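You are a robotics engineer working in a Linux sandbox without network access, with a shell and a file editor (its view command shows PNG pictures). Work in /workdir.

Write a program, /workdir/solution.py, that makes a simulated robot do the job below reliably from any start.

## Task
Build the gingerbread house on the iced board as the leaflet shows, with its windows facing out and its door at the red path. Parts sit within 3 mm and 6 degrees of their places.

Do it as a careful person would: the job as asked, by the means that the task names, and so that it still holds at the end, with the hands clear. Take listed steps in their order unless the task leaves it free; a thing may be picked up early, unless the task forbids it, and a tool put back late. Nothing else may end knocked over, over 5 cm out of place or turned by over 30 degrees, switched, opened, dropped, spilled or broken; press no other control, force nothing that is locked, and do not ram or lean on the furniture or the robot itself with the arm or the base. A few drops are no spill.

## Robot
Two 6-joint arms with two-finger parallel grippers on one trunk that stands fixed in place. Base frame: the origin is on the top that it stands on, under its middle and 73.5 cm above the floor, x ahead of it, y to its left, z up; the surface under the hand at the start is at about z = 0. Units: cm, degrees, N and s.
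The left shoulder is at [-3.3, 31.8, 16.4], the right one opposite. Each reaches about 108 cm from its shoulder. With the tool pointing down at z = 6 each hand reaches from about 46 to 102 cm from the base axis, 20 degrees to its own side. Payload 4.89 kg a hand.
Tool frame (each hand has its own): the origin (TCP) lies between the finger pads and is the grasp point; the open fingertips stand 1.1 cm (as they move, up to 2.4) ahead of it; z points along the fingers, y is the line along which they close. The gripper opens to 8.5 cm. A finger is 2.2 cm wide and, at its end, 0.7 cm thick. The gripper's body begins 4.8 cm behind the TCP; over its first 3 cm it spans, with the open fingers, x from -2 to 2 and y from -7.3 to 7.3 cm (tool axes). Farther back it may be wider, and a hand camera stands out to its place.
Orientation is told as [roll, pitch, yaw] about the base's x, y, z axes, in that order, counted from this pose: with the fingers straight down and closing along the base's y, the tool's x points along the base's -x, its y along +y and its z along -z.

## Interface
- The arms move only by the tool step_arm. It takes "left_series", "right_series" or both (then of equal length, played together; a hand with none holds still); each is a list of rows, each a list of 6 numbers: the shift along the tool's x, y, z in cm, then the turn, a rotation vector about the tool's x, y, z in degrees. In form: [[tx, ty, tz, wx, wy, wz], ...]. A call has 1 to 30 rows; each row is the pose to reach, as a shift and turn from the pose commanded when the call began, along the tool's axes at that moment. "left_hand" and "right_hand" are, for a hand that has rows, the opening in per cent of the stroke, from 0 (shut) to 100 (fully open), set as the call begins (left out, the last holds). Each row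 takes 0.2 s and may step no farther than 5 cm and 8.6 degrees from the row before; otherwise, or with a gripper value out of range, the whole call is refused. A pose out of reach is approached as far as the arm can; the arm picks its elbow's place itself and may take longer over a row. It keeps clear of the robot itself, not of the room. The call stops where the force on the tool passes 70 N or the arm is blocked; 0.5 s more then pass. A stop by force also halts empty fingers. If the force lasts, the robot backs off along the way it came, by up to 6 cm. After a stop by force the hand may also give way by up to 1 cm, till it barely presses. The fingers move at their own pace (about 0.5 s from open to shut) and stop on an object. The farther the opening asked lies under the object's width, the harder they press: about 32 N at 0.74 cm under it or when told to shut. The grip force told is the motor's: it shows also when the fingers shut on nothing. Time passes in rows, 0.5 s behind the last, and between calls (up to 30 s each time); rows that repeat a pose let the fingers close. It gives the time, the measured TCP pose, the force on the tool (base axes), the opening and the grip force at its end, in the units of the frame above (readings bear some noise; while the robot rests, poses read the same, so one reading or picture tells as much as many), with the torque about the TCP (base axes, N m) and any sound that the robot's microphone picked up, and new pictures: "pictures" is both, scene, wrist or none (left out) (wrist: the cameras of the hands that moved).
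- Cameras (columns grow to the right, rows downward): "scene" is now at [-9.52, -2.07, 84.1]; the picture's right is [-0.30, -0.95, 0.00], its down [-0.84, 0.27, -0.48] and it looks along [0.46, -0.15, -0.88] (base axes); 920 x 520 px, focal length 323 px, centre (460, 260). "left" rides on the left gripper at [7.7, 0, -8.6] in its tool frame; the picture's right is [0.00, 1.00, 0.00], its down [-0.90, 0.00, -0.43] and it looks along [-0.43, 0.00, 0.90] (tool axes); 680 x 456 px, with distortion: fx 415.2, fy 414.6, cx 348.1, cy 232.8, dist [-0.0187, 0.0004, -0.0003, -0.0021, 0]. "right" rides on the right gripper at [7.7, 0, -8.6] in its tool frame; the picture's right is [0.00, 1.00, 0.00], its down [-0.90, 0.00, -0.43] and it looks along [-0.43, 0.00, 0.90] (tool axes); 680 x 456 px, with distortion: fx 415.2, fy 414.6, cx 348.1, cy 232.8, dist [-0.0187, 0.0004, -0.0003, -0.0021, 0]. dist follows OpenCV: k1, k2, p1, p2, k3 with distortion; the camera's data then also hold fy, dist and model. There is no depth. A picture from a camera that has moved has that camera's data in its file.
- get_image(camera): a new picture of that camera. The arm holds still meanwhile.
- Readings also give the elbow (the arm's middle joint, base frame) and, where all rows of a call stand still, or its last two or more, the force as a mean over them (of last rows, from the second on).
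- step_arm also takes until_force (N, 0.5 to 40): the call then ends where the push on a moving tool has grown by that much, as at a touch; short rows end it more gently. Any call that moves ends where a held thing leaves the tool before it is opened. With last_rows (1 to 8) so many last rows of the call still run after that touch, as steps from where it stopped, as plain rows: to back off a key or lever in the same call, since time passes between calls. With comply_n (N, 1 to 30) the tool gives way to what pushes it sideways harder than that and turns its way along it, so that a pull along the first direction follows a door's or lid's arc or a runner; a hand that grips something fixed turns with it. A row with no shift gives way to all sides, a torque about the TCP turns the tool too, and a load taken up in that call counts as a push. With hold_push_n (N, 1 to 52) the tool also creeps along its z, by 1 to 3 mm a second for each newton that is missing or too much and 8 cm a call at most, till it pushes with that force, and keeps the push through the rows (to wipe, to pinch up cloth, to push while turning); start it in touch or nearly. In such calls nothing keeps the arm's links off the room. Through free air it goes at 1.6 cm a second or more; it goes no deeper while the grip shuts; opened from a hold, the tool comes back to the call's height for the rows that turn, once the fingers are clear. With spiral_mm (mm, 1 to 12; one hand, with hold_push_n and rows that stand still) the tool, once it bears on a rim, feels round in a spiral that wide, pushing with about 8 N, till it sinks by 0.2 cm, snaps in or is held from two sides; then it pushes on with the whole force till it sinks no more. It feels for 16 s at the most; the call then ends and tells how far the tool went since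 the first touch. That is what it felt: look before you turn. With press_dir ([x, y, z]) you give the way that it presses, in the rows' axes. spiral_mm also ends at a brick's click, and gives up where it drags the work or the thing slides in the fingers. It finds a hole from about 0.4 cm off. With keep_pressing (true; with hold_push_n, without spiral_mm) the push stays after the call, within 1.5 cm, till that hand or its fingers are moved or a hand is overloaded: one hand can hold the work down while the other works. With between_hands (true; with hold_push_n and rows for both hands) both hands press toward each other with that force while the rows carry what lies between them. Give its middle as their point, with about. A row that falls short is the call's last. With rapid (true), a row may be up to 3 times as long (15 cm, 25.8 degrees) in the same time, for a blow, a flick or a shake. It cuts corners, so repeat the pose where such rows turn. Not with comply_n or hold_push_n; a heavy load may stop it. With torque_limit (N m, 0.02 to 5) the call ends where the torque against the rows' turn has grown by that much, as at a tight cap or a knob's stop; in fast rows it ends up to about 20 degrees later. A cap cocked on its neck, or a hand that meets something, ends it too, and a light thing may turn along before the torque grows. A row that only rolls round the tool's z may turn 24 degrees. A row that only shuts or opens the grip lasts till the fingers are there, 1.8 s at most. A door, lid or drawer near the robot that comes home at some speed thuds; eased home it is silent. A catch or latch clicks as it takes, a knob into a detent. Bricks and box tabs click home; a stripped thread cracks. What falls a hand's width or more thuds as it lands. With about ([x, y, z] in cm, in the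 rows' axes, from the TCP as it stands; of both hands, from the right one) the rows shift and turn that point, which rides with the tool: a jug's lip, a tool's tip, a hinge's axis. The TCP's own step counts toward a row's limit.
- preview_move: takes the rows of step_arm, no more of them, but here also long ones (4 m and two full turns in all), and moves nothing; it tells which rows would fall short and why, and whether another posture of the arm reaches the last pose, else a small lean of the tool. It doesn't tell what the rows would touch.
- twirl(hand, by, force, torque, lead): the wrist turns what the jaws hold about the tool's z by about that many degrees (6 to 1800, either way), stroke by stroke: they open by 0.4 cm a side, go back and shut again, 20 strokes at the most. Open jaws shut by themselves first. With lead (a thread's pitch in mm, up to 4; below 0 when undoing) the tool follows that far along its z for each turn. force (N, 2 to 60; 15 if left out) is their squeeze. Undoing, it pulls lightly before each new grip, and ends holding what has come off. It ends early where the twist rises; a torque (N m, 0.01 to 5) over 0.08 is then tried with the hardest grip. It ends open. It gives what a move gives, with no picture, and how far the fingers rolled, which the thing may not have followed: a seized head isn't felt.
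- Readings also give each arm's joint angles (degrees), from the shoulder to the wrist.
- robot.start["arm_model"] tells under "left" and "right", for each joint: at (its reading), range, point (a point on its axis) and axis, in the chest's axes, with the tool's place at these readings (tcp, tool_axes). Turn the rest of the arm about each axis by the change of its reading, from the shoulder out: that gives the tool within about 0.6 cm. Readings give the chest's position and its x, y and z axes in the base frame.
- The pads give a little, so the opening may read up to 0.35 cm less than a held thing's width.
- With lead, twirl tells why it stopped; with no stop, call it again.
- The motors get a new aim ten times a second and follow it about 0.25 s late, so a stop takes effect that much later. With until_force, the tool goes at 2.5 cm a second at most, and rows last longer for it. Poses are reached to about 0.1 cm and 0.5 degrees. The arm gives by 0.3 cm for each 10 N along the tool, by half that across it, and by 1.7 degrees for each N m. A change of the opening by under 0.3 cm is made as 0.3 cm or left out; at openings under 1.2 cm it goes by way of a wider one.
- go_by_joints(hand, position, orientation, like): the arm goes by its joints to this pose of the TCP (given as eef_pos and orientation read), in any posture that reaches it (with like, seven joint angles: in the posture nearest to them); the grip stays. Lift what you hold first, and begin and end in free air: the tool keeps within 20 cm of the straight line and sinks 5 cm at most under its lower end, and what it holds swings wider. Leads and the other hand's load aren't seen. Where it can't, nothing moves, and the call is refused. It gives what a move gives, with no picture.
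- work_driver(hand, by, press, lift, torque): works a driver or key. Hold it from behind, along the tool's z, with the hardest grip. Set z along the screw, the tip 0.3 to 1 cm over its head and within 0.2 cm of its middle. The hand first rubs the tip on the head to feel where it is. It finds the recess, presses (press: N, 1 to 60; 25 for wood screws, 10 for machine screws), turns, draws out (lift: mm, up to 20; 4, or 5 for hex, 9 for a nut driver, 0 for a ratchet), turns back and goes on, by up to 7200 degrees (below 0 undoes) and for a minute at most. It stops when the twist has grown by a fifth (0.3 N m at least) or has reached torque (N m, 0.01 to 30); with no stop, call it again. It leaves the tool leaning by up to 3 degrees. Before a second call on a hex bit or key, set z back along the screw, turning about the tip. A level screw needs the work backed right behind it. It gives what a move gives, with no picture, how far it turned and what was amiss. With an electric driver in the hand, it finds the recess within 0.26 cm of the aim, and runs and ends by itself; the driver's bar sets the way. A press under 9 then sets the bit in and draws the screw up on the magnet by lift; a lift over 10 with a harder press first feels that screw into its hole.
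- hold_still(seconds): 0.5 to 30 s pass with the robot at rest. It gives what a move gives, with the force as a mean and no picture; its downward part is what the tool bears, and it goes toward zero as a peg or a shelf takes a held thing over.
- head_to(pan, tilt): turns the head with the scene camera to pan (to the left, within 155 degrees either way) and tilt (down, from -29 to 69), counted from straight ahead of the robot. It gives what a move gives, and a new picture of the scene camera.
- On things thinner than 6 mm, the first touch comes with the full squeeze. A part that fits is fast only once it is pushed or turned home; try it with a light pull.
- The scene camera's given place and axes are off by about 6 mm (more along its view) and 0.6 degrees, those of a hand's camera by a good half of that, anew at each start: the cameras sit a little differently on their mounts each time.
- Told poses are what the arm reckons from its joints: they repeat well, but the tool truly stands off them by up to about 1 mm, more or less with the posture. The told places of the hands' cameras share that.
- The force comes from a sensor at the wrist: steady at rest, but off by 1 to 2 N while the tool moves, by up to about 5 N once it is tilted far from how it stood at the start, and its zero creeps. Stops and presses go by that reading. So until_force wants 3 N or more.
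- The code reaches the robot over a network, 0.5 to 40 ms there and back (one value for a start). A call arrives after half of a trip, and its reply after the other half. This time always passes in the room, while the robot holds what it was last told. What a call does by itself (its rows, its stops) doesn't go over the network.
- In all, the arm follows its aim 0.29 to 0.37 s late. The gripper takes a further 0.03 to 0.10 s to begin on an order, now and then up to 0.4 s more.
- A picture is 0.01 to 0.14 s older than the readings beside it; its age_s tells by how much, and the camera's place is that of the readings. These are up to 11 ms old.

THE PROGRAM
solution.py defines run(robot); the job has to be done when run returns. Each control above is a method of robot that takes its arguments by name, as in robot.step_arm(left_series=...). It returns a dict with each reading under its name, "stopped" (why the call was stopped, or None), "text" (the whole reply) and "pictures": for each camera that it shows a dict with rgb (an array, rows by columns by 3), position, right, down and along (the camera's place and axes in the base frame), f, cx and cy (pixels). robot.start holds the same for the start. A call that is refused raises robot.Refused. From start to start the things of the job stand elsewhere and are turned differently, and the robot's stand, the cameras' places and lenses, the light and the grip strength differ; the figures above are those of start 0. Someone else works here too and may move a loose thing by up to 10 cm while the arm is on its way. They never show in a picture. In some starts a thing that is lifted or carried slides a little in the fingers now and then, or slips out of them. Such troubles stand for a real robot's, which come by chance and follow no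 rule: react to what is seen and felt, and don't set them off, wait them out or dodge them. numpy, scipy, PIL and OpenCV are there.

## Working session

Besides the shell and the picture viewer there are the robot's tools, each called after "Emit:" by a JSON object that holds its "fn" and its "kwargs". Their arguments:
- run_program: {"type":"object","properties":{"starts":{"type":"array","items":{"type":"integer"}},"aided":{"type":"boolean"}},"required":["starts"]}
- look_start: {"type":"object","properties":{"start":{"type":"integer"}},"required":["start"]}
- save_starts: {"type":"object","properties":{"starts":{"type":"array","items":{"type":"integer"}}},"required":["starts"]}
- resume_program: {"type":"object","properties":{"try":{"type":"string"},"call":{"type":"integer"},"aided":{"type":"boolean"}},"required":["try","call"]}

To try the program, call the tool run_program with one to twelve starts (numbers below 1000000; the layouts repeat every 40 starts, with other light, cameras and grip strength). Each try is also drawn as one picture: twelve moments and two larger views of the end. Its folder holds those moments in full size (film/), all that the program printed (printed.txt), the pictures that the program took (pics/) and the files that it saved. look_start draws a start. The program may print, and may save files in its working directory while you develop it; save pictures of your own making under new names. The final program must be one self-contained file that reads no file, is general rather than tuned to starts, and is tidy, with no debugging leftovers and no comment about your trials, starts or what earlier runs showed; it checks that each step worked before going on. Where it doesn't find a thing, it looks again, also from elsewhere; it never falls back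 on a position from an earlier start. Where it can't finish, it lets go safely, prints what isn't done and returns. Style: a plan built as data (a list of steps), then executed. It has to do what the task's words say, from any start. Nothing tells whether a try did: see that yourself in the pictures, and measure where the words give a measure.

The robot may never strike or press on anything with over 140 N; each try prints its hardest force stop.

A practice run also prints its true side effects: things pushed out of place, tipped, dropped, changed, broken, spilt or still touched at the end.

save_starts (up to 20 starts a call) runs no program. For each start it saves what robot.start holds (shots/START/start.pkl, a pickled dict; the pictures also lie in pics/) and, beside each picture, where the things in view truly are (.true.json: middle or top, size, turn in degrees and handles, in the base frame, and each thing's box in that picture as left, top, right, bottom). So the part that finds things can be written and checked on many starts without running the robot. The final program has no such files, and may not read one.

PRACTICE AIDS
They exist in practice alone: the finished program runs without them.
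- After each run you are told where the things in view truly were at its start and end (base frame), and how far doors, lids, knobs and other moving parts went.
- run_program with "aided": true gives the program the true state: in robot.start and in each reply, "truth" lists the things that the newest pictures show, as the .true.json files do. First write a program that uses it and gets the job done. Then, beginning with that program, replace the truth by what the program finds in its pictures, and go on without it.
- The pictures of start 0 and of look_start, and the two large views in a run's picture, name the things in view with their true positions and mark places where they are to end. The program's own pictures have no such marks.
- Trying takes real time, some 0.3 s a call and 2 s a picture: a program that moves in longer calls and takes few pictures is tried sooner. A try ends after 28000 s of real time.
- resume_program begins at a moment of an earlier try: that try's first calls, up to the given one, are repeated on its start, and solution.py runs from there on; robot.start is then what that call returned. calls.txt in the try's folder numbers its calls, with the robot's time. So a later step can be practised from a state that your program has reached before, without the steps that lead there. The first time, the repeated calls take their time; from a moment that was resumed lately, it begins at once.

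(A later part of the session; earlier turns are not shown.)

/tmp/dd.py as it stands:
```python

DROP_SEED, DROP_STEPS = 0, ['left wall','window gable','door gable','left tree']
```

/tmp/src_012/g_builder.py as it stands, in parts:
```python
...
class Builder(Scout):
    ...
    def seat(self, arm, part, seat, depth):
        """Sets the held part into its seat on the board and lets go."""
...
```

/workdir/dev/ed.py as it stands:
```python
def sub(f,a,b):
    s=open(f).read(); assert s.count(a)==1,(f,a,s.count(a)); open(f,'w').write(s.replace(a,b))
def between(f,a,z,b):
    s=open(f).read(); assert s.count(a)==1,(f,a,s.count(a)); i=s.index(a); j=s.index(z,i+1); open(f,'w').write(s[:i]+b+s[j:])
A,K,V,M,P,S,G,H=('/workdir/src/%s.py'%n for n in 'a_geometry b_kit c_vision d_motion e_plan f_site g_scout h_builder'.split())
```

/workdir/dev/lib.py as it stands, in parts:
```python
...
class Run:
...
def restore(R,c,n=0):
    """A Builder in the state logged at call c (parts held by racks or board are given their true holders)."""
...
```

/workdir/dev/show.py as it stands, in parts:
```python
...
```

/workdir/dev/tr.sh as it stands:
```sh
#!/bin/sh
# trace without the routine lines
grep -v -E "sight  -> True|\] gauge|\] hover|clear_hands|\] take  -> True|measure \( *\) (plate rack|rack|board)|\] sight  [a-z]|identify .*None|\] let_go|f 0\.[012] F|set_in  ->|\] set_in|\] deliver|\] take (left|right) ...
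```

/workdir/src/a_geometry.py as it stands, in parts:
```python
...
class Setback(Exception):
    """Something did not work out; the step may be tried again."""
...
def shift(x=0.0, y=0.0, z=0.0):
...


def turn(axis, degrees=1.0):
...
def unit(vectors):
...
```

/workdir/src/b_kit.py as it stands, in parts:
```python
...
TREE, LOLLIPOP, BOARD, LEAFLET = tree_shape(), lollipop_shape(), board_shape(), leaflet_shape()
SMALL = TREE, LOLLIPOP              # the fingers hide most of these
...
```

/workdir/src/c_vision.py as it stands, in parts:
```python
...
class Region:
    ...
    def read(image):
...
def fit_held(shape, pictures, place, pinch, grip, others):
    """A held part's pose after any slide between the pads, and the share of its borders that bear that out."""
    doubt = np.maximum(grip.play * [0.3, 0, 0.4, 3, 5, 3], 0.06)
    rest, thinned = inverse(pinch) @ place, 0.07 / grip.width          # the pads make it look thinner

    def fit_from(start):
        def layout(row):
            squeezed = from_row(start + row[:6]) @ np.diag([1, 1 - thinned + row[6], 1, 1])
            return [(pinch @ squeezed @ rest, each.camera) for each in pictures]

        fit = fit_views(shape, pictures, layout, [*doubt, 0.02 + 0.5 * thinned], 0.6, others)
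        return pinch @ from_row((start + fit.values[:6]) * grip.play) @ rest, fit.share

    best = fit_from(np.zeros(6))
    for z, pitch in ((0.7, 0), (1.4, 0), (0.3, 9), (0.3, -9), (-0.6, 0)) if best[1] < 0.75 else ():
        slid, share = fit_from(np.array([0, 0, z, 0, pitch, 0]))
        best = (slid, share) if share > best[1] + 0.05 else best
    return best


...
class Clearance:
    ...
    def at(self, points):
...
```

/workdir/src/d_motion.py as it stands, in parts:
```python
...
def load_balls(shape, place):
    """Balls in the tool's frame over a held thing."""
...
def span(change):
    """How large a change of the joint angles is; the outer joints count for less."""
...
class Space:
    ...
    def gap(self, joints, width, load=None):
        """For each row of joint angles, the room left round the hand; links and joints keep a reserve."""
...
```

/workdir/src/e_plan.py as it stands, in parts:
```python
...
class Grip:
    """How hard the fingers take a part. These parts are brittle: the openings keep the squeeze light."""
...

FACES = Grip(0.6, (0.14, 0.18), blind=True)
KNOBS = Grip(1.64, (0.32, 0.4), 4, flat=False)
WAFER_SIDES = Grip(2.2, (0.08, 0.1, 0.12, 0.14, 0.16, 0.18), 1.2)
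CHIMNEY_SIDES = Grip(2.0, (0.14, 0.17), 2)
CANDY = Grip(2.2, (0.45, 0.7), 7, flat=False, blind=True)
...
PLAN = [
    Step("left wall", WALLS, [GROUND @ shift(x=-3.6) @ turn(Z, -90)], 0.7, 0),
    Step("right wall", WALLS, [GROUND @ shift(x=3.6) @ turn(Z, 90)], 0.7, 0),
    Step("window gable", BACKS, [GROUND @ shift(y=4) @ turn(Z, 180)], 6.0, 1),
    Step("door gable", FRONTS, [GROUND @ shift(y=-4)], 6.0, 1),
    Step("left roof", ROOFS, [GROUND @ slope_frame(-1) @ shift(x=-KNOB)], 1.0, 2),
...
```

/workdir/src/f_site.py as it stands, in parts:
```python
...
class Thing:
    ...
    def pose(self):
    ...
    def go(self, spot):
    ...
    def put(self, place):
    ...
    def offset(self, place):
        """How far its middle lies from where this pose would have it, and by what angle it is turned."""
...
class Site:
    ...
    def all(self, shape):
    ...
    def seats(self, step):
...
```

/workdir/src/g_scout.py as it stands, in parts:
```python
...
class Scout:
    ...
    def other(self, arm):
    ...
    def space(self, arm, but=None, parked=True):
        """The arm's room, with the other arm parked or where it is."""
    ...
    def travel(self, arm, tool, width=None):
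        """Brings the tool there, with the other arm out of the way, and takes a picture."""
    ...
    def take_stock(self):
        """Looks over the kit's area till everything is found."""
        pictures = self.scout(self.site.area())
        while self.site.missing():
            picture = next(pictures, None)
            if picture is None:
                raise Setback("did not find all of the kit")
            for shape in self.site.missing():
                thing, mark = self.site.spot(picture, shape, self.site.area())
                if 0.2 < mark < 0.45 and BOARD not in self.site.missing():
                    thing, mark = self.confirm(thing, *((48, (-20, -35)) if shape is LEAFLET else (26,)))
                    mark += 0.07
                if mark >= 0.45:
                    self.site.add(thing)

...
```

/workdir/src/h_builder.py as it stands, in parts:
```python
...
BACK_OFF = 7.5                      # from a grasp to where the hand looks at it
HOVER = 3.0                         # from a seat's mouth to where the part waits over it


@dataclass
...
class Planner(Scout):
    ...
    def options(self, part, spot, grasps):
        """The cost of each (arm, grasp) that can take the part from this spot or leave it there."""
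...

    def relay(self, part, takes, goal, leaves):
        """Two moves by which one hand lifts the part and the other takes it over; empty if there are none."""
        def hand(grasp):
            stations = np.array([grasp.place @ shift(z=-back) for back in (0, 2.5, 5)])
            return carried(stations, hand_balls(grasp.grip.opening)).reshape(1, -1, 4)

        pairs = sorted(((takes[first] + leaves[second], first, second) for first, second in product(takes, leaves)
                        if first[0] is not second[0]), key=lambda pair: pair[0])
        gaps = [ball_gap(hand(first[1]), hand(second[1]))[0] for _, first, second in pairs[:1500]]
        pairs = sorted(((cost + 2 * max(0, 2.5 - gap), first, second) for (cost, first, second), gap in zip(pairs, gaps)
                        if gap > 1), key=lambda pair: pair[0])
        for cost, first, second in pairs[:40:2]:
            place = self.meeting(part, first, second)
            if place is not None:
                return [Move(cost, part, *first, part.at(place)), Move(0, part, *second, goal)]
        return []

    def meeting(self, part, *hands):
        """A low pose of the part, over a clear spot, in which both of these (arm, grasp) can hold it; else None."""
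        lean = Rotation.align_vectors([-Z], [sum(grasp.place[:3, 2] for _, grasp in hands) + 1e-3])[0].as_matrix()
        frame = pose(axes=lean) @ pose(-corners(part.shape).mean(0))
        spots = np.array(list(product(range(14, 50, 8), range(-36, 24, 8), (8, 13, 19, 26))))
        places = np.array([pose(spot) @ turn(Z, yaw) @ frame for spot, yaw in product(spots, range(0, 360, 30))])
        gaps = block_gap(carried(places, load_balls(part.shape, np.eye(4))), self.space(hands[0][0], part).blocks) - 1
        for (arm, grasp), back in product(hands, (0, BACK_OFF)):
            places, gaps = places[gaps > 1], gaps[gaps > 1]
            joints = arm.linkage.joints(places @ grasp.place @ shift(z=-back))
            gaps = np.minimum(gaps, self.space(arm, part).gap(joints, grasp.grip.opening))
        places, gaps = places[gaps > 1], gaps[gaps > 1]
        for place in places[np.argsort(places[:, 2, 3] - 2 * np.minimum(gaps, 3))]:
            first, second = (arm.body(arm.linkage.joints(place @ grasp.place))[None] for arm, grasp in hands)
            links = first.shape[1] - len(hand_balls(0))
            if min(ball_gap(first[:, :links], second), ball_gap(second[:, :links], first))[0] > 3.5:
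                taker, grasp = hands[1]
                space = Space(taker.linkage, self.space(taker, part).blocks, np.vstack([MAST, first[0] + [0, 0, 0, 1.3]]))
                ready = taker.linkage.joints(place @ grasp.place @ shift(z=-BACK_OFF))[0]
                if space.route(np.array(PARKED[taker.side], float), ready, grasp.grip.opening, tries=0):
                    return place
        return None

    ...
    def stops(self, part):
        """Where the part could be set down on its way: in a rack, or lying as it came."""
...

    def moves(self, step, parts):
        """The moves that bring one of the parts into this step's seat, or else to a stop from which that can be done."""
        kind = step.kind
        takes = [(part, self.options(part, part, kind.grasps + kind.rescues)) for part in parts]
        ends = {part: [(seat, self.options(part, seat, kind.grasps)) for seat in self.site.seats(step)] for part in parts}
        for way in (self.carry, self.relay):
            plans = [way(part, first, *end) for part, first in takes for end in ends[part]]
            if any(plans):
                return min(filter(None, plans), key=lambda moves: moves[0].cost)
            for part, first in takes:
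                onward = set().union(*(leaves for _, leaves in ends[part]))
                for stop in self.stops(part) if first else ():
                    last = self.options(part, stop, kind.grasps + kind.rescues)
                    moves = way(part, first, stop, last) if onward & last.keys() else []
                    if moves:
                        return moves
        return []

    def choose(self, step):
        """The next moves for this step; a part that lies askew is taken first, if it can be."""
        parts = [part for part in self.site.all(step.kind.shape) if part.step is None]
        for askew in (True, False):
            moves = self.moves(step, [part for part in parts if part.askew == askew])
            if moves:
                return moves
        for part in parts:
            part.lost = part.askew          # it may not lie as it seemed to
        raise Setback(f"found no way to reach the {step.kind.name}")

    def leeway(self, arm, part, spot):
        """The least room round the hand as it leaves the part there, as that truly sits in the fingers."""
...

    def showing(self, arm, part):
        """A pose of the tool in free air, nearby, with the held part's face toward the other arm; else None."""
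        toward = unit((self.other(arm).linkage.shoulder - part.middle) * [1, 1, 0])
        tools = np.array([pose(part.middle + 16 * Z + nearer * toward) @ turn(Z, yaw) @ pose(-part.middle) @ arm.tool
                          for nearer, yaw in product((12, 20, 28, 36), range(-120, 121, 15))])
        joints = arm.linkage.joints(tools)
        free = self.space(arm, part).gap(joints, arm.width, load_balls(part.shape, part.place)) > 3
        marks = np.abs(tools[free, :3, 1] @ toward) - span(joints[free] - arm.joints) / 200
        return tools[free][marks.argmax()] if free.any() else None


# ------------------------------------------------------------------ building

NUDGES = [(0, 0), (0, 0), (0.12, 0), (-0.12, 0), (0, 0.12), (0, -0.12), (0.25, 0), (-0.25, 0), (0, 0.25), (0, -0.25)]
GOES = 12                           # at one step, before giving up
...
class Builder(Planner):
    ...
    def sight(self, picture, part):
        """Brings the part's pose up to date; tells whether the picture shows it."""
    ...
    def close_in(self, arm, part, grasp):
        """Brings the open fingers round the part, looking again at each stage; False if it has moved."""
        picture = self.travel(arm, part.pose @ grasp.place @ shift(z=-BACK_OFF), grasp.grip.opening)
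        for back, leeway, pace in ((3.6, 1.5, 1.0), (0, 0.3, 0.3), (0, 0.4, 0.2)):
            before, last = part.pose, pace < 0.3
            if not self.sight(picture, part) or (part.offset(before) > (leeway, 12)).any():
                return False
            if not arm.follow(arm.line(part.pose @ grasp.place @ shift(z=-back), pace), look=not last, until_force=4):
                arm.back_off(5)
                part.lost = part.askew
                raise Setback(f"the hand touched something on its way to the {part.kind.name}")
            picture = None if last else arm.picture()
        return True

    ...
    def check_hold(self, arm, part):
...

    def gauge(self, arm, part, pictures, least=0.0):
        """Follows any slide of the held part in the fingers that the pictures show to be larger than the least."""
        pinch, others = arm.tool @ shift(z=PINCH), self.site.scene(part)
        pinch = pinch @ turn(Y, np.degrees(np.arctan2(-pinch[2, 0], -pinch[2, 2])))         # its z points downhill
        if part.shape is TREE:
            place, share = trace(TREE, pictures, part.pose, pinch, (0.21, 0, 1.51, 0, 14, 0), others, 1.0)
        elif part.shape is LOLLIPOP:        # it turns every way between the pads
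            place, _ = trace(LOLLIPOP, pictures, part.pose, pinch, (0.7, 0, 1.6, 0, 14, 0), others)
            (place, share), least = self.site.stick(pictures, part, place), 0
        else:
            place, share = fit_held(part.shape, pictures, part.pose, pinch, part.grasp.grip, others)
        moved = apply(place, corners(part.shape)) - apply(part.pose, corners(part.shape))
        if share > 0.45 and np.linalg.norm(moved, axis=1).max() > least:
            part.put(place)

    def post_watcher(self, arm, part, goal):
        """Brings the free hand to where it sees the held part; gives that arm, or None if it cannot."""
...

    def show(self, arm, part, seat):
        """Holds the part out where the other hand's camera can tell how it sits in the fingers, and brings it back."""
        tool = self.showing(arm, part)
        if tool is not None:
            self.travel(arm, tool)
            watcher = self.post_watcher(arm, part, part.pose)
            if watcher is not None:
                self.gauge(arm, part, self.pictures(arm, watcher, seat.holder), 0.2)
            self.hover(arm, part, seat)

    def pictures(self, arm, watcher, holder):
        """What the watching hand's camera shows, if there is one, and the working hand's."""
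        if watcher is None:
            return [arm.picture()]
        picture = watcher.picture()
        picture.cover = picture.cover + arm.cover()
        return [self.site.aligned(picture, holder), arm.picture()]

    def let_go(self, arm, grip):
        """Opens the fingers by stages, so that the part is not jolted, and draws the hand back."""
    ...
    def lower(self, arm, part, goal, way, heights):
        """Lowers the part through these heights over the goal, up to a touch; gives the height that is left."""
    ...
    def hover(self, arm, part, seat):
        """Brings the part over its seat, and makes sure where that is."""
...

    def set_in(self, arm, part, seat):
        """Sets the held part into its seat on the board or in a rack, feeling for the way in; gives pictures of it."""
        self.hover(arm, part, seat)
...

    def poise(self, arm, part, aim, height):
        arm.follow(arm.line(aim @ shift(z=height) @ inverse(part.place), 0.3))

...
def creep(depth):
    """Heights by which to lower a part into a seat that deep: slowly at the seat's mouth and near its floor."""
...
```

```bash
cd /workdir && dev/tr.sh 037_start55 150 | awk '/do window gable/{f=1} /do door gable/{f=0} f' | cut -c1-140; dev/tr.sh 037_start55 150 | grep -B6 -A12 SETBACK | cut -c1-150;  dev/tr.sh 037_start49 150 | grep -B5 -A6 SETBACK | cut -c1-150
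```

```text
[82 246s] do window gable
[82 246s] choose window gable -> (Move(1.43 right gable <46.50,6.53,0.50 h-89.9 t0.3> grasp0.6<0.00,0.00,8.55 h-0.0 t0.0> to gable<45.79,-14
[85 259s] gable -> (<46.50,6.52,0.41 h-90.3 t0.1> 0.73) 
[86 262s] gable -> (<46.50,6.53,0.40 h-90.7 t0.1> 0.61) 
[87 265s] gable -> (<46.48,6.53,0.43 h-90.8 t0.2> 0.52) 
[90 269s] . right w 0.6 f 7.3 F [-0.3, -0.4, 1.3] z 8.96 
[91 271s] TRUE [-0.03 0.02 2.46] yaw -91.0 tilt 0 vs <46.52,6.48,4.61 h-90.9 t0.2>
[92 277s] TRUE [ 0.06 -0.04 2.41] yaw 127.0 tilt 0 vs <46.69,-11.00,15.06 h126.9 t0.4>
[93 280s] TRUE [-0.08 -0.03 2.62] yaw 91.0 tilt 0 vs <45.73,-14.94,10.47 h91.3 t0.3>
[95 286s] TRUE [-0.01 -0.03 2.61] yaw 91.0 tilt 0 vs <45.74,-14.88,10.46 h91.3 t0.2>
[95 286s] fit_held -> (<45.74,-14.85,8.90 h91.3 t0.3> 0.58) 
[96 289s] TRUE [-0.08 -0.05 1.09] yaw 91.0 tilt 0 vs <45.76,-14.75,10.44 h91.3 t0.3>
[97 296s] . right w 0.56 f 7.5 F [-0.1, -0.1, 0.1] z 16.26 
[97 296s] TRUE [-0.07 -0.05 1.12] yaw 91.0 tilt 0 vs <45.73,-14.88,6.17 h91.3 t0.5>
[98 300s] . right w 0.56 f 7.4 F [-0.5, -0.2, 1.3] z 12.6 touch
[98 300s] TRUE [-0.13 -0.06 1.06] yaw 91.0 tilt 0 vs <45.76,-14.67,2.51 h91.3 t0.1>
[99 302s] TRUE [-0.12 -0.05 1.04] yaw 91.0 tilt 0 vs <45.75,-14.68,2.59 h91.3 t0.1>
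[99 302s] lower right gable <45.75,-14.80,1.45 h91.4 t0.2> [0. 0. 1.] .. -> 1.14 
[100 303s] TRUE [-0.17 -0.02 1.11] yaw 91.0 tilt 0 vs <45.72,-14.73,3.06 h91.3 t0.1>
[102 305s] TRUE [-0.17 -0.02 1.11] yaw 91.0 tilt 0 vs <45.72,-14.73,3.06 h91.3 t0.1>
[102 305s] fit_held -> (<45.72,-14.82,1.99 h91.3 t0.2> 0.76) 
[103 307s] TRUE [-0.02 -0.09 0.07] yaw 91.0 tilt 0 vs <45.79,-14.90,3.02 h91.3 t0.2>
[104 311s] . right w 0.56 f 7.5 F [-0.3, -0.5, 0.7] z 12.65 
[104 311s] TRUE [-0.05 -0.04 0.04] yaw 91.0 tilt 0 vs <45.74,-14.77,1.49 h91.3 t0.2>
[104 311s] lower right gable <45.75,-14.80,1.45 h91.4 t0.2> [0. 0. 1.] .. -> 0.05 
[108 317s] gable -> (<45.68,-14.78,1.43 h91.5 t0.7> 0.81) 
[108 317s] gable -> (<45.68,-14.78,1.43 h91.4 t0.7> 0.86) 
[108 317s] gable -> (<45.67,-14.77,1.43 h91.5 t0.8> 0.85) 
[108 317s] sits ( ) gable -> True 
[108 317s] NOTED gable <45.75,-14.80,1.45 h91.4 t0.2> window gable (array([-0.05, -0.02, 0. ]), 91.0, 0)
[272 774s] TRUE [-0.09 0.05 -0.08] yaw -88.0 tilt 0 vs <45.05,-23.90,2.02 h-88.4 t0.1>
[273 775s] TRUE [-0.19 0.03 -0.07] yaw -88.0 tilt 0 vs <45.03,-23.90,2.13 h-88.4 t0.1>
[273 775s] lower right tree <45.05,-23.89,1.40 h-88.6 t0.0> [0. 0. 1.] .. -> 0.73 
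[274 777s] TRUE [-1.05 0.08 3.53] yaw -88.0 tilt 27 vs <45.01,-23.92,5.04 h-88.4 t0.1>
[276 780s] TRUE [-1.05 0.07 3.55] yaw -88.0 tilt 27 vs <45.00,-23.92,5.06 h-88.4 t0.2>
[276 780s] trace -> (<44.99,-23.88,3.52 h-88.4 t0.2> 0.35) 
[276 780s] SETBACK in set_in the tree slipped out of the fingers
[276 780s] do right tree
[277 782s] retrieve tree
[285 809s] seek -> (<45.05,-24.42,1.86 h87.9 t26.5> 0.68) cpu8.8
[285 809s] NOTED tree <45.05,-24.42,1.86 h87.9 t26.5> askew True depth 0.0 (array([-0.06, 0.05, -0.02]), -88.0, 27)
[285 809s] inspect 
[291 839s] tree -> (<37.08,-6.03,1.47 h-89.0 t0.8> 0.61) 
[291 839s] tree -> (<37.09,-6.03,1.47 h-89.0 t0.8> 0.55) 
[291 839s] tree -> (<37.09,-6.03,1.46 h-89.0 t0.7> 0.65) 
[291 839s] tree -> (<37.08,-6.03,1.47 h-89.0 t0.8> 0.69) 
[291 839s] tree -> (<37.08,-6.03,1.47 h-89.0 t0.8> 0.35) 
[291 839s] sits ( ) tree -> True 
[291 839s] chimney -> (<45.76,-14.79,12.48 h-88.6 t0.6> 0.83) 
[29 122s] wall -> (<28.55,-33.49,0.42 h-90.1 t0.3> 0.63) 
[30 125s] wall -> (<28.56,-33.52,0.38 h-90.0 t0.3> 0.69) 
[31 129s] wall -> (<28.56,-33.53,0.38 h-90.1 t0.2> 0.79) 
[34 133s] . right w 0.44 f 34.5 F [-1.3, -0.8, 0.9] z 6.56 
[35 135s] TRUE [ 1.14 -0.02 4.14] yaw -90.0 tilt 0 vs <28.61,-33.54,4.69 h-90.0 t0.3>
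[35 135s] SETBACK in take the wall slipped out of the fingers
[35 135s] do left wall
[36 137s] retrieve wall
[43 163s] seek -> (<28.61,-33.54,0.27 h-89.8 t1.2> 0.51) cpu7.5
[43 163s] NOTED wall <28.61,-33.54,0.27 h-89.8 t1.2> askew False depth 1.2 (array([0.06, 0.03, 0.13]), -90.0, 0)
[43 163s] inspect 
[43 163s] choose left wall -> (Move(1.51 right wall <28.55,-33.50,0.37 h-90.0 t0.2> grasp0.6<-0.35,0.00,6.20 h-0.0 t15.0> to wall<42.05,-53.21,1.31 h-
```

```bash
cd /workdir && cat > /tmp/e.py <<'E'
exec(open('/workdir/dev/ed.py').read())
sub(V,"for z, pitch in ((0.7, 0), (1.4, 0), (0.3, 9), (0.3, -9), (-0.6, 0)) if best[1] < 0.75 else ():",
      "for z, pitch in ((0.7, 0), (1.4, 0), (2.1, 0), (2.8, 0), (0.3, 9), (0.3, -9), (-0.6, 0)) * (best[1] < 0.75):")
sub(V,"* (best[1] < 0.75):"," if best[1] < 0.75 else ():")
sub(V,"    for z, pitch in ((0.7, 0), (1.4, 0), (2.1, 0), (2.8, 0), (0.3, 9), (0.3, -9), (-0.6, 0))  if best[1] < 0.75 else ():",
      "    slides = (0.7, 0), (1.4, 0), (2.1, 0), (2.8, 0), (0.3, 9), (0.3, -9), (-0.6, 0)\n    for z, pitch in slides if best[1] < 0.75 else ():")
sub(P,"FACES = Grip(0.6, (0.14, 0.18), blind=True)","FACES = Grip(0.6, (0.14, 0.18, 0.23), blind=True)")
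sub(P,"KNOBS = Grip(1.64, (0.32, 0.4), 4, flat=False)","KNOBS = Grip(1.64, (0.32, 0.4, 0.48), 4, flat=False)")
sub(P,"(0.08, 0.1, 0.12, 0.14, 0.16, 0.18), 1.2)","(0.08, 0.1, 0.12, 0.14, 0.16, 0.18, 0.21), 1.2)")
sub(P,"Grip(2.0, (0.14, 0.17), 2)","Grip(2.0, (0.14, 0.18, 0.22, 0.26), 2)")
sub(G,"if 0.2 < mark < 0.45 and","if 0.1 < mark < 0.45 and")
between(H,"    def showing(self, arm, part):","# ---",'''    def showing(self, arm, part):
        """Poses of the tool in free air, toward the robot's middle, that turn the held part to the other arm."""
        inward = unit((FRONT - part.middle) * [1, 1, 0])
        tools = np.array([pose(part.middle + 16 * Z + way * inward) @ turn(Z, yaw) @ pose(-part.middle) @ arm.tool
                          for way, yaw in product((12, 20, 28, 36), range(-120, 121, 15))])
        joints = arm.linkage.joints(tools)
        free = self.space(arm, part).gap(joints, arm.width, load_balls(part.shape, part.place)) > 2
        toward = unit((self.other(arm).linkage.shoulder - tools[:, :3, 3]) * [1, 1, 0])
        marks = np.abs((tools[:, :3, 1] * toward).sum(1)) - span(joints - arm.joints) / 200
        return tools[free][np.argsort(-marks[free])]


''')
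sub(H,'''HOVER = 3.0                         # from a seat's mouth to where the part waits over it
''','''HOVER = 3.0                         # from a seat's mouth to where the part waits over it
FRONT = np.array([34, 0, 0])        # both arms get there with ease
''')
between(H,"    def show(self, arm, part, seat):","    def pictures(",'''    def show(self, arm, part, seat):
        """Holds the part out where the other hand's camera can tell how it sits in the fingers, and brings it back."""
        for tool in self.showing(arm, part)[:9:4]:
            self.travel(arm, tool)
            watcher = self.post_watcher(arm, part, part.pose)
            if watcher is not None:
                self.gauge(arm, part, self.pictures(arm, watcher, seat.holder), 0.2)
                break
        self.hover(arm, part, seat)

''')
sub(H,'''    def gauge(self, arm, part, pictures, least=0.0):
        """Follows any slide of the held part in the fingers that the pictures show to be larger than the least."""''',
'''    def gauge(self, arm, part, pictures, least=0.0, most=np.inf):
        """Follows any slide of the held part in the fingers that the pictures show to be within these bounds."""''')
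sub(H,"if share > 0.45 and np.linalg.norm(moved, axis=1).max() > least:","if share > 0.45 and least < np.linalg.norm(moved, axis=1).max() < most:")
between(H,"    def set_in(self, arm, part, seat):","    def poise(",'''    def plumb(self, arm, part, seat, across):
        """Feels how low the held part hangs, by setting it on the rim beside its seat."""
        rim = max((part.at(pose(side * across) @ seat.pose @ shift(z=seat.depth)) for side in (0.7, -0.7)),
                  key=partial(self.leeway, arm, part)).pose
        self.poise(arm, part, rim, HOVER)
        left = self.lower(arm, part, rim, seat.way_out, np.linspace(HOVER, 0.1, 29))
        part.put(pose((0.1 - left) * seat.way_out) @ part.pose)
        self.poise(arm, part, rim, HOVER)

    def set_in(self, arm, part, seat):
        """Sets the held part into its seat on the board or in a rack, feeling for the way in; gives pictures of it."""
        self.hover(arm, part, seat)
        watcher, grip, plumbed = self.post_watcher(arm, part, seat.pose), part.grasp.grip, False
        heights, blind = creep(seat.depth), grip.blind and watcher is None
        along = unit(np.cross(arm.tool[:3, 1], seat.way_out))
        across, height = np.cross(along, seat.way_out), heights[0]
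        for attempt, nudge in enumerate(NUDGES):
            if not blind:
                pictures = self.pictures(arm, watcher, seat.holder)
                self.gauge(arm, part, pictures, 0.2 * (not attempt or not watcher), 1.2 if plumbed else np.inf)
            elif attempt < 2 and not plumbed:
                self.show(arm, part, seat)
            self.check_hold(arm, part)
            if seat.holder is self.board and self.leeway(arm, part, seat) < -0.6:
                self.poise(arm, part, seat.pose, heights[0])
                raise Setback(f"the {part.kind.name} has turned too far in the fingers")
            aim = pose(nudge[0] * along + nudge[1] * across) @ seat.pose
            self.poise(arm, part, aim, height)
            left = self.lower(arm, part, aim, seat.way_out, heights[heights < height])
            self.check_hold(arm, part)
            if left < 0.3 or attempt >= 2 and left < seat.depth - 0.4:
                break
            on_rim, too_high = left > seat.depth - 0.2, left > seat.depth + 0.6
            if attempt == len(NUDGES) - 1 or too_high and plumbed:
                self.poise(arm, part, aim, heights[0])
                raise Setback(f"the {part.kind.name} does not go in")
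            afresh = too_high or attempt == 0 and (on_rim or blind) or on_rim and watcher and part.shape in SMALL
            height = heights[0] if afresh else min(left + 0.45, heights[0])
            self.poise(arm, part, aim, height)
            if too_high:
                self.plumb(arm, part, seat, across)
                plumbed = True
        if grip is CANDY and any(nudge):    # it stands only with its ball right over the hole
            self.poise(arm, part, seat.pose, left)
        part.go(seat)
        self.let_go(arm, grip)
        return self.pictures(arm, watcher, seat.holder)

''')
sub(H,"NUDGES = [(0, 0), (0, 0), (0.12, 0), (-0.12, 0), (0, 0.12), (0, -0.12), (0.25, 0), (-0.25, 0), (0, 0.25), (0, -0.25)]",
"NUDGES = [(0, 0), (0, 0), (0.12, 0), (-0.12, 0), (0, 0.12), (0, -0.12), (0.25, 0), (-0.25, 0), (0.4, 0), (-0.4, 0),\n          (0, 0.25), (0, -0.25)]   # along the pads and across them, from try to try")
sub(H,'''            if not self.sight(picture, part) or (part.offset(before) > (leeway, 12)).any():
                return False
''','''            if not self.sight(picture, part) or (part.offset(before) > (leeway, 12)).any():
                return False
            if self.space(arm, part).gap(arm.linkage.joints(part.pose @ grasp.place), grasp.grip.opening)[0] < -0.3:
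                return False
''')
between(H,"    def moves(self, step, parts):","    def choose(",'''    def by_stop(self, way, part, takes, ends):
        """A way to a stop from which the part can be carried on to one of the ends, with the cost of both legs."""
        grasps, plans = part.kind.grasps + part.kind.rescues, []
        for stop in self.stops(part) if takes else ():
            there = self.options(part, stop, grasps)
            onward = [cost + there[hand] for _, leaves in ends for hand, cost in leaves.items() if hand in there]
            moves = way(part, takes, stop, there) if onward else []
            if moves:
                plans.append([replace(moves[0], cost=moves[0].cost + min(onward)), *moves[1:]])
            if len(plans) == (5 if way == self.carry else 1):
                break
        return plans

    def moves(self, step, parts):
        """The moves that bring one of the parts into this step's seat, or else to a stop from which that can be done."""
        kind, best = step.kind, (np.inf, [])
        takes = {part: self.options(part, part, kind.grasps + kind.rescues) for part in parts}
        ends = {part: [(seat, self.options(part, seat, kind.grasps)) for seat in self.site.seats(step)] for part in parts}
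        for risk, way, stop in ((0, self.carry, False), (4, self.carry, True), (9, self.relay, False),
                                (13, self.relay, True), (20, self.round_trip, False)):
            for part in parts if best[0] > risk + 2 else ():
                plans = (self.by_stop(way, part, takes[part], ends[part]) if stop
                         else [way(part, takes[part], *end) for end in ends[part]])
                best = min([best] + [(risk + moves[0].cost, moves) for moves in plans if moves], key=lambda plan: plan[0])
        return best[1]

''')
sub(H,"    def meeting(self, part, *hands):",'''    def round_trip(self, part, takes, goal, leaves):
        """Three moves by which the part goes to the other hand and comes back in a better grasp; else empty."""
        for between in product(self.arms, part.kind.rescues):
            back = self.relay(part, {between: 0}, goal, leaves, 2) if between[1].grip is FACES else []
            there = self.relay(part, takes, goal, {between: 0}, 2) if back else []
            if there:
                return there[:1] + back
        return []

    def meeting(self, part, *hands):''')
sub(H,"def relay(self, part, takes, goal, leaves):","def relay(self, part, takes, goal, leaves, tries=20):")
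sub(H,"in pairs[:40:2]:","in pairs[:2 * tries:2]:")
E
python /tmp/e.py && cat dev/plan.py && sed -i '/^p=R.pic/d' /tmp/t79.py && cat > /tmp/t79.py <<'E'
exec(open('/workdir/dev/lib.py').read())
R=Run('037_start79')
b=restore(R,272)
for t in b.site.things:
    if t.holder is not None and t.holder.shape is BOARD: t.step=PLAN[0]
part=[t for t in b.site.all(TREE) if t.holder is None][0]
part.askew=True
t=time.time(); m=b.moves(PLAN[9],[part]); print(time.time()-t)
for x in m: print(round(x.cost,1),x.arm.side,x.grasp.grip.width,x.grasp.place[:3,2:].T.round(2).tolist(),x.goal.pose[:3,3])
E
python /tmp/t79.py
```

```text
exec(open('/workdir/dev/lib.py').read())
class FakeRobot:
    def __init__(s,n): s.start=pickle.load(open(f'/workdir/shots/{n}/start.pkl','rb'))
def set_arm(b,arm,q):
    T=arm.linkage.chain(q)[0][0]; b.link.state[arm.side+'_eef_pos']=T[:3,3]; b.link.state[arm.side+'_orientation']=Rotation.from_matrix(T[:3,:3]@DOWN).as_euler('xyz',degrees=True)
def world(n):
    b=Builder(FakeRobot(n)); T=start_truth(n); S=b.site
    extra=json.load(open('/workdir/dev/layouts.json')) if os.path.exists('/workdir/dev/layouts.json') else {}
    T=extra.get(str(n),T)
    w=min([t['centre'] for t in T if t['name']=='gingerbread wall']); S.bench=shift(w[0]+9,w[1])@turn(Z,-90)
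    for sh,P in ((PLATE_RACK,S.bench),(TREE_RACK,shift(w[0]+20,w[1]-47)@turn(Z,-90))): S.add(Thing(sh,P))
    for t in T:
        sh=SH.get(t['name']); kind=next((s.kind for s in PLAN if s.kind.shape is sh),None)
        if sh is LOLLIPOP:
            P=turn(Z,t['yaw'])@kind.rest; S.things.append(Thing(sh,shift(*t['centre'][:2])@pose(P[:3,2]*[1.6,1.6,0])@P,None,kind))
        elif sh in(BOARD,LEAFLET,ROOF,WAFER,CHIMNEY): S.things.append(Thing(sh,tpose(t),None,kind))
    if not S.all(LEAFLET): S.things.append(Thing(LEAFLET,S.bench@shift(22,24)))
    for a in b.arms:
        set_arm(b,a,PARKED[a.side]); a.calibrated=True
    return b
def tilt(T): return np.degrees(np.arccos(np.clip(-T[2,2],-1,1)))
def play(b,st,watch=True):
    out=[]
    for k in range(3):
        try: moves=b.choose(st)
        except Setback as e: out.append('FAIL:'+st.name); break
        for m in moves:
            G=m.grasp.place; o=b.other(m.arm); final=m.goal.holder is b.board
            if m is moves[0]: set_arm(b,o,PARKED[o.side])
            q=m.arm.linkage.joints([m.part.pose@G@shift(z=-7.5),(pose((m.part.depth+HOVER)*m.part.way_out) if m is moves[0] else shift())@m.part.pose@G,(pose((m.goal.depth+HOVER)*m.goal.way_out) if m is moves[-1] else shift())@m.goal.pose@G,m.goal.pose@G@shift(z=-7.5)])
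            r='' if b.space(m.arm,None,False).route(m.arm.joints,q[0],m.grasp.grip.opening) else 'NOROUTE1'
            t0=tilt(m.part.pose@G); set_arm(b,o,PARKED[o.side])
            r+='' if b.space(m.arm,m.part).route(q[1],q[2],m.grasp.grip.width,load_balls(m.part.shape,inverse(G))) else 'NOROUTE2'
            set_arm(b,m.arm,q[2]); b.link.state[m.arm.side+'_grip_width']=m.grasp.grip.width; m.part.go(m.part.at(inverse(G),m.arm)); m.part.grasp=m.grasp
            if final and watch:
                V=b.lookouts(m.arm,m.part,b.watch_room(m.arm,m.part,m.goal.pose))
                if not V and m.grasp.grip.blind: T=b.showing(m.arm,m.part); T is None or set_arm(b,m.arm,m.arm.linkage.joints(T)[0]); r+='!NOSHOW' if T is None else '!SHOW%d'%len(b.lookouts(m.arm,m.part,b.watch_room(m.arm,m.part,m.part.pose)))
                else: r+=''
            out.append(f"{'' if final else 'STAGE' if m is moves[-1] else f'RELAY{m.goal.middle.round()}'}{m.arm.side[0]}{m.cost:.1f}/{t0:.0f}{r}")
        set_arm(b,m.arm,q[3]); m.part.go(m.goal); m.part.step=st if final else None
        if final: break
    return out
if __name__=='__main__':
  for n in map(int,sys.argv[1:]):
    b=world(n); out=[]; t0=time.process_time()
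    for st in PLAN: out+=play(b,st) if [p for p in b.site.all(st.kind.shape) if p.step is None] else ['-']
    print(n,f'{time.process_time()-t0:.0f}s',' '.join(out),flush=True)
7.387713670730591
6.5 right 3.35 [[-0.0, -0.96, -0.28], [0.0, 2.48, 3.86]] [ 28.856 -18.023  14.725]
1.2 left 0.6 [[0.0, 0.0, 1.0], [-0.0, 0.0, -0.75]] [ 38.605 -33.742  27.653]
0 right 0.6 [[0.0, 0.0, -1.0], [0.0, 0.0, 5.95]] [ 43.47  -43.676   1.382]
```

```bash
cd /workdir && wc -l src/*.py && cat dev/mk.sh dev/mkd.sh && cat dev/plan.py
```

```text
   139 src/a_geometry.py
   188 src/b_kit.py
   511 src/c_vision.py
   287 src/d_motion.py
   168 src/e_plan.py
   205 src/f_site.py
   272 src/g_scout.py
   495 src/h_builder.py
  2265 total
#!/bin/sh
cd /workdir; cat src/*.py "$@" > solution.py && python -c "import solution" && wc -l solution.py
#!/bin/sh
# mkd.sh seed 'step','step'
cd /workdir; printf "\nDROP_SEED, DROP_STEPS = $1, [$2]\n" > /tmp/dd.py; dev/mk.sh dev/tail.py /tmp/dd.py dev/${3:-drop}.py
exec(open('/workdir/dev/lib.py').read())
class FakeRobot:
    def __init__(s,n): s.start=pickle.load(open(f'/workdir/shots/{n}/start.pkl','rb'))
def set_arm(b,arm,q):
    T=arm.linkage.chain(q)[0][0]; b.link.state[arm.side+'_eef_pos']=T[:3,3]; b.link.state[arm.side+'_orientation']=Rotation.from_matrix(T[:3,:3]@DOWN).as_euler('xyz',degrees=True)
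def world(n):
    b=Builder(FakeRobot(n)); T=start_truth(n); S=b.site
    extra=json.load(open('/workdir/dev/layouts.json')) if os.path.exists('/workdir/dev/layouts.json') else {}
    T=extra.get(str(n),T)
    w=min([t['centre'] for t in T if t['name']=='gingerbread wall']); S.bench=shift(w[0]+9,w[1])@turn(Z,-90)
    for sh,P in ((PLATE_RACK,S.bench),(TREE_RACK,shift(w[0]+20,w[1]-47)@turn(Z,-90))): S.add(Thing(sh,P))
    for t in T:
        sh=SH.get(t['name']); kind=next((s.kind for s in PLAN if s.kind.shape is sh),None)
        if sh is LOLLIPOP:
            P=turn(Z,t['yaw'])@kind.rest; S.things.append(Thing(sh,shift(*t['centre'][:2])@pose(P[:3,2]*[1.6,1.6,0])@P,None,kind))
        elif sh in(BOARD,LEAFLET,ROOF,WAFER,CHIMNEY): S.things.append(Thing(sh,tpose(t),None,kind))
    if not S.all(LEAFLET): S.things.append(Thing(LEAFLET,S.bench@shift(22,24)))
    for a in b.arms:
        set_arm(b,a,PARKED[a.side]); a.calibrated=True
    return b
def tilt(T): return np.degrees(np.arccos(np.clip(-T[2,2],-1,1)))
def play(b,st,watch=True):
    out=[]
    for k in range(3):
        try: moves=b.choose(st)
        except Setback as e: out.append('FAIL:'+st.name); break
        for m in moves:
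            G=m.grasp.place; o=b.other(m.arm); final=m.goal.holder is b.board
            if m is moves[0]: set_arm(b,o,PARKED[o.side])
            q=m.arm.linkage.joints([m.part.pose@G@shift(z=-7.5),(pose((m.part.depth+HOVER)*m.part.way_out) if m is moves[0] else shift())@m.part.pose@G,(pose((m.goal.depth+HOVER)*m.goal.way_out) if m is moves[-1] else shift())@m.goal.pose@G,m.goal.pose@G@shift(z=-7.5)])
            r='' if b.space(m.arm,None,False).route(m.arm.joints,q[0],m.grasp.grip.opening) else 'NOROUTE1'
            t0=tilt(m.part.pose@G); set_arm(b,o,PARKED[o.side])
            r+='' if b.space(m.arm,m.part).route(q[1],q[2],m.grasp.grip.width,load_balls(m.part.shape,inverse(G))) else 'NOROUTE2'
            set_arm(b,m.arm,q[2]); b.link.state[m.arm.side+'_grip_width']=m.grasp.grip.width; m.part.go(m.part.at(inverse(G),m.arm)); m.part.grasp=m.grasp
            if final and watch:
                V=b.lookouts(m.arm,m.part,b.watch_room(m.arm,m.part,m.goal.pose))
                if not V and m.grasp.grip.blind: T=b.showing(m.arm,m.part); T is None or set_arm(b,m.arm,m.arm.linkage.joints(T)[0]); r+='!NOSHOW' if T is None else '!SHOW%d'%len(b.lookouts(m.arm,m.part,b.watch_room(m.arm,m.part,m.part.pose)))
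                else: r+=''
            out.append(f"{'' if final else 'STAGE' if m is moves[-1] else f'RELAY{m.goal.middle.round()}'}{m.arm.side[0]}{m.cost:.1f}/{t0:.0f}{r}")
        set_arm(b,m.arm,q[3]); m.part.go(m.goal); m.part.step=st if final else None
        if final: break
    return out
if __name__=='__main__':
  for n in map(int,sys.argv[1:]):
    b=world(n); out=[]; t0=time.process_time()
    for st in PLAN: out+=play(b,st) if [p for p in b.site.all(st.kind.shape) if p.step is None] else ['-']
    print(n,f'{time.process_time()-t0:.0f}s',' '.join(out),flush=True)
```

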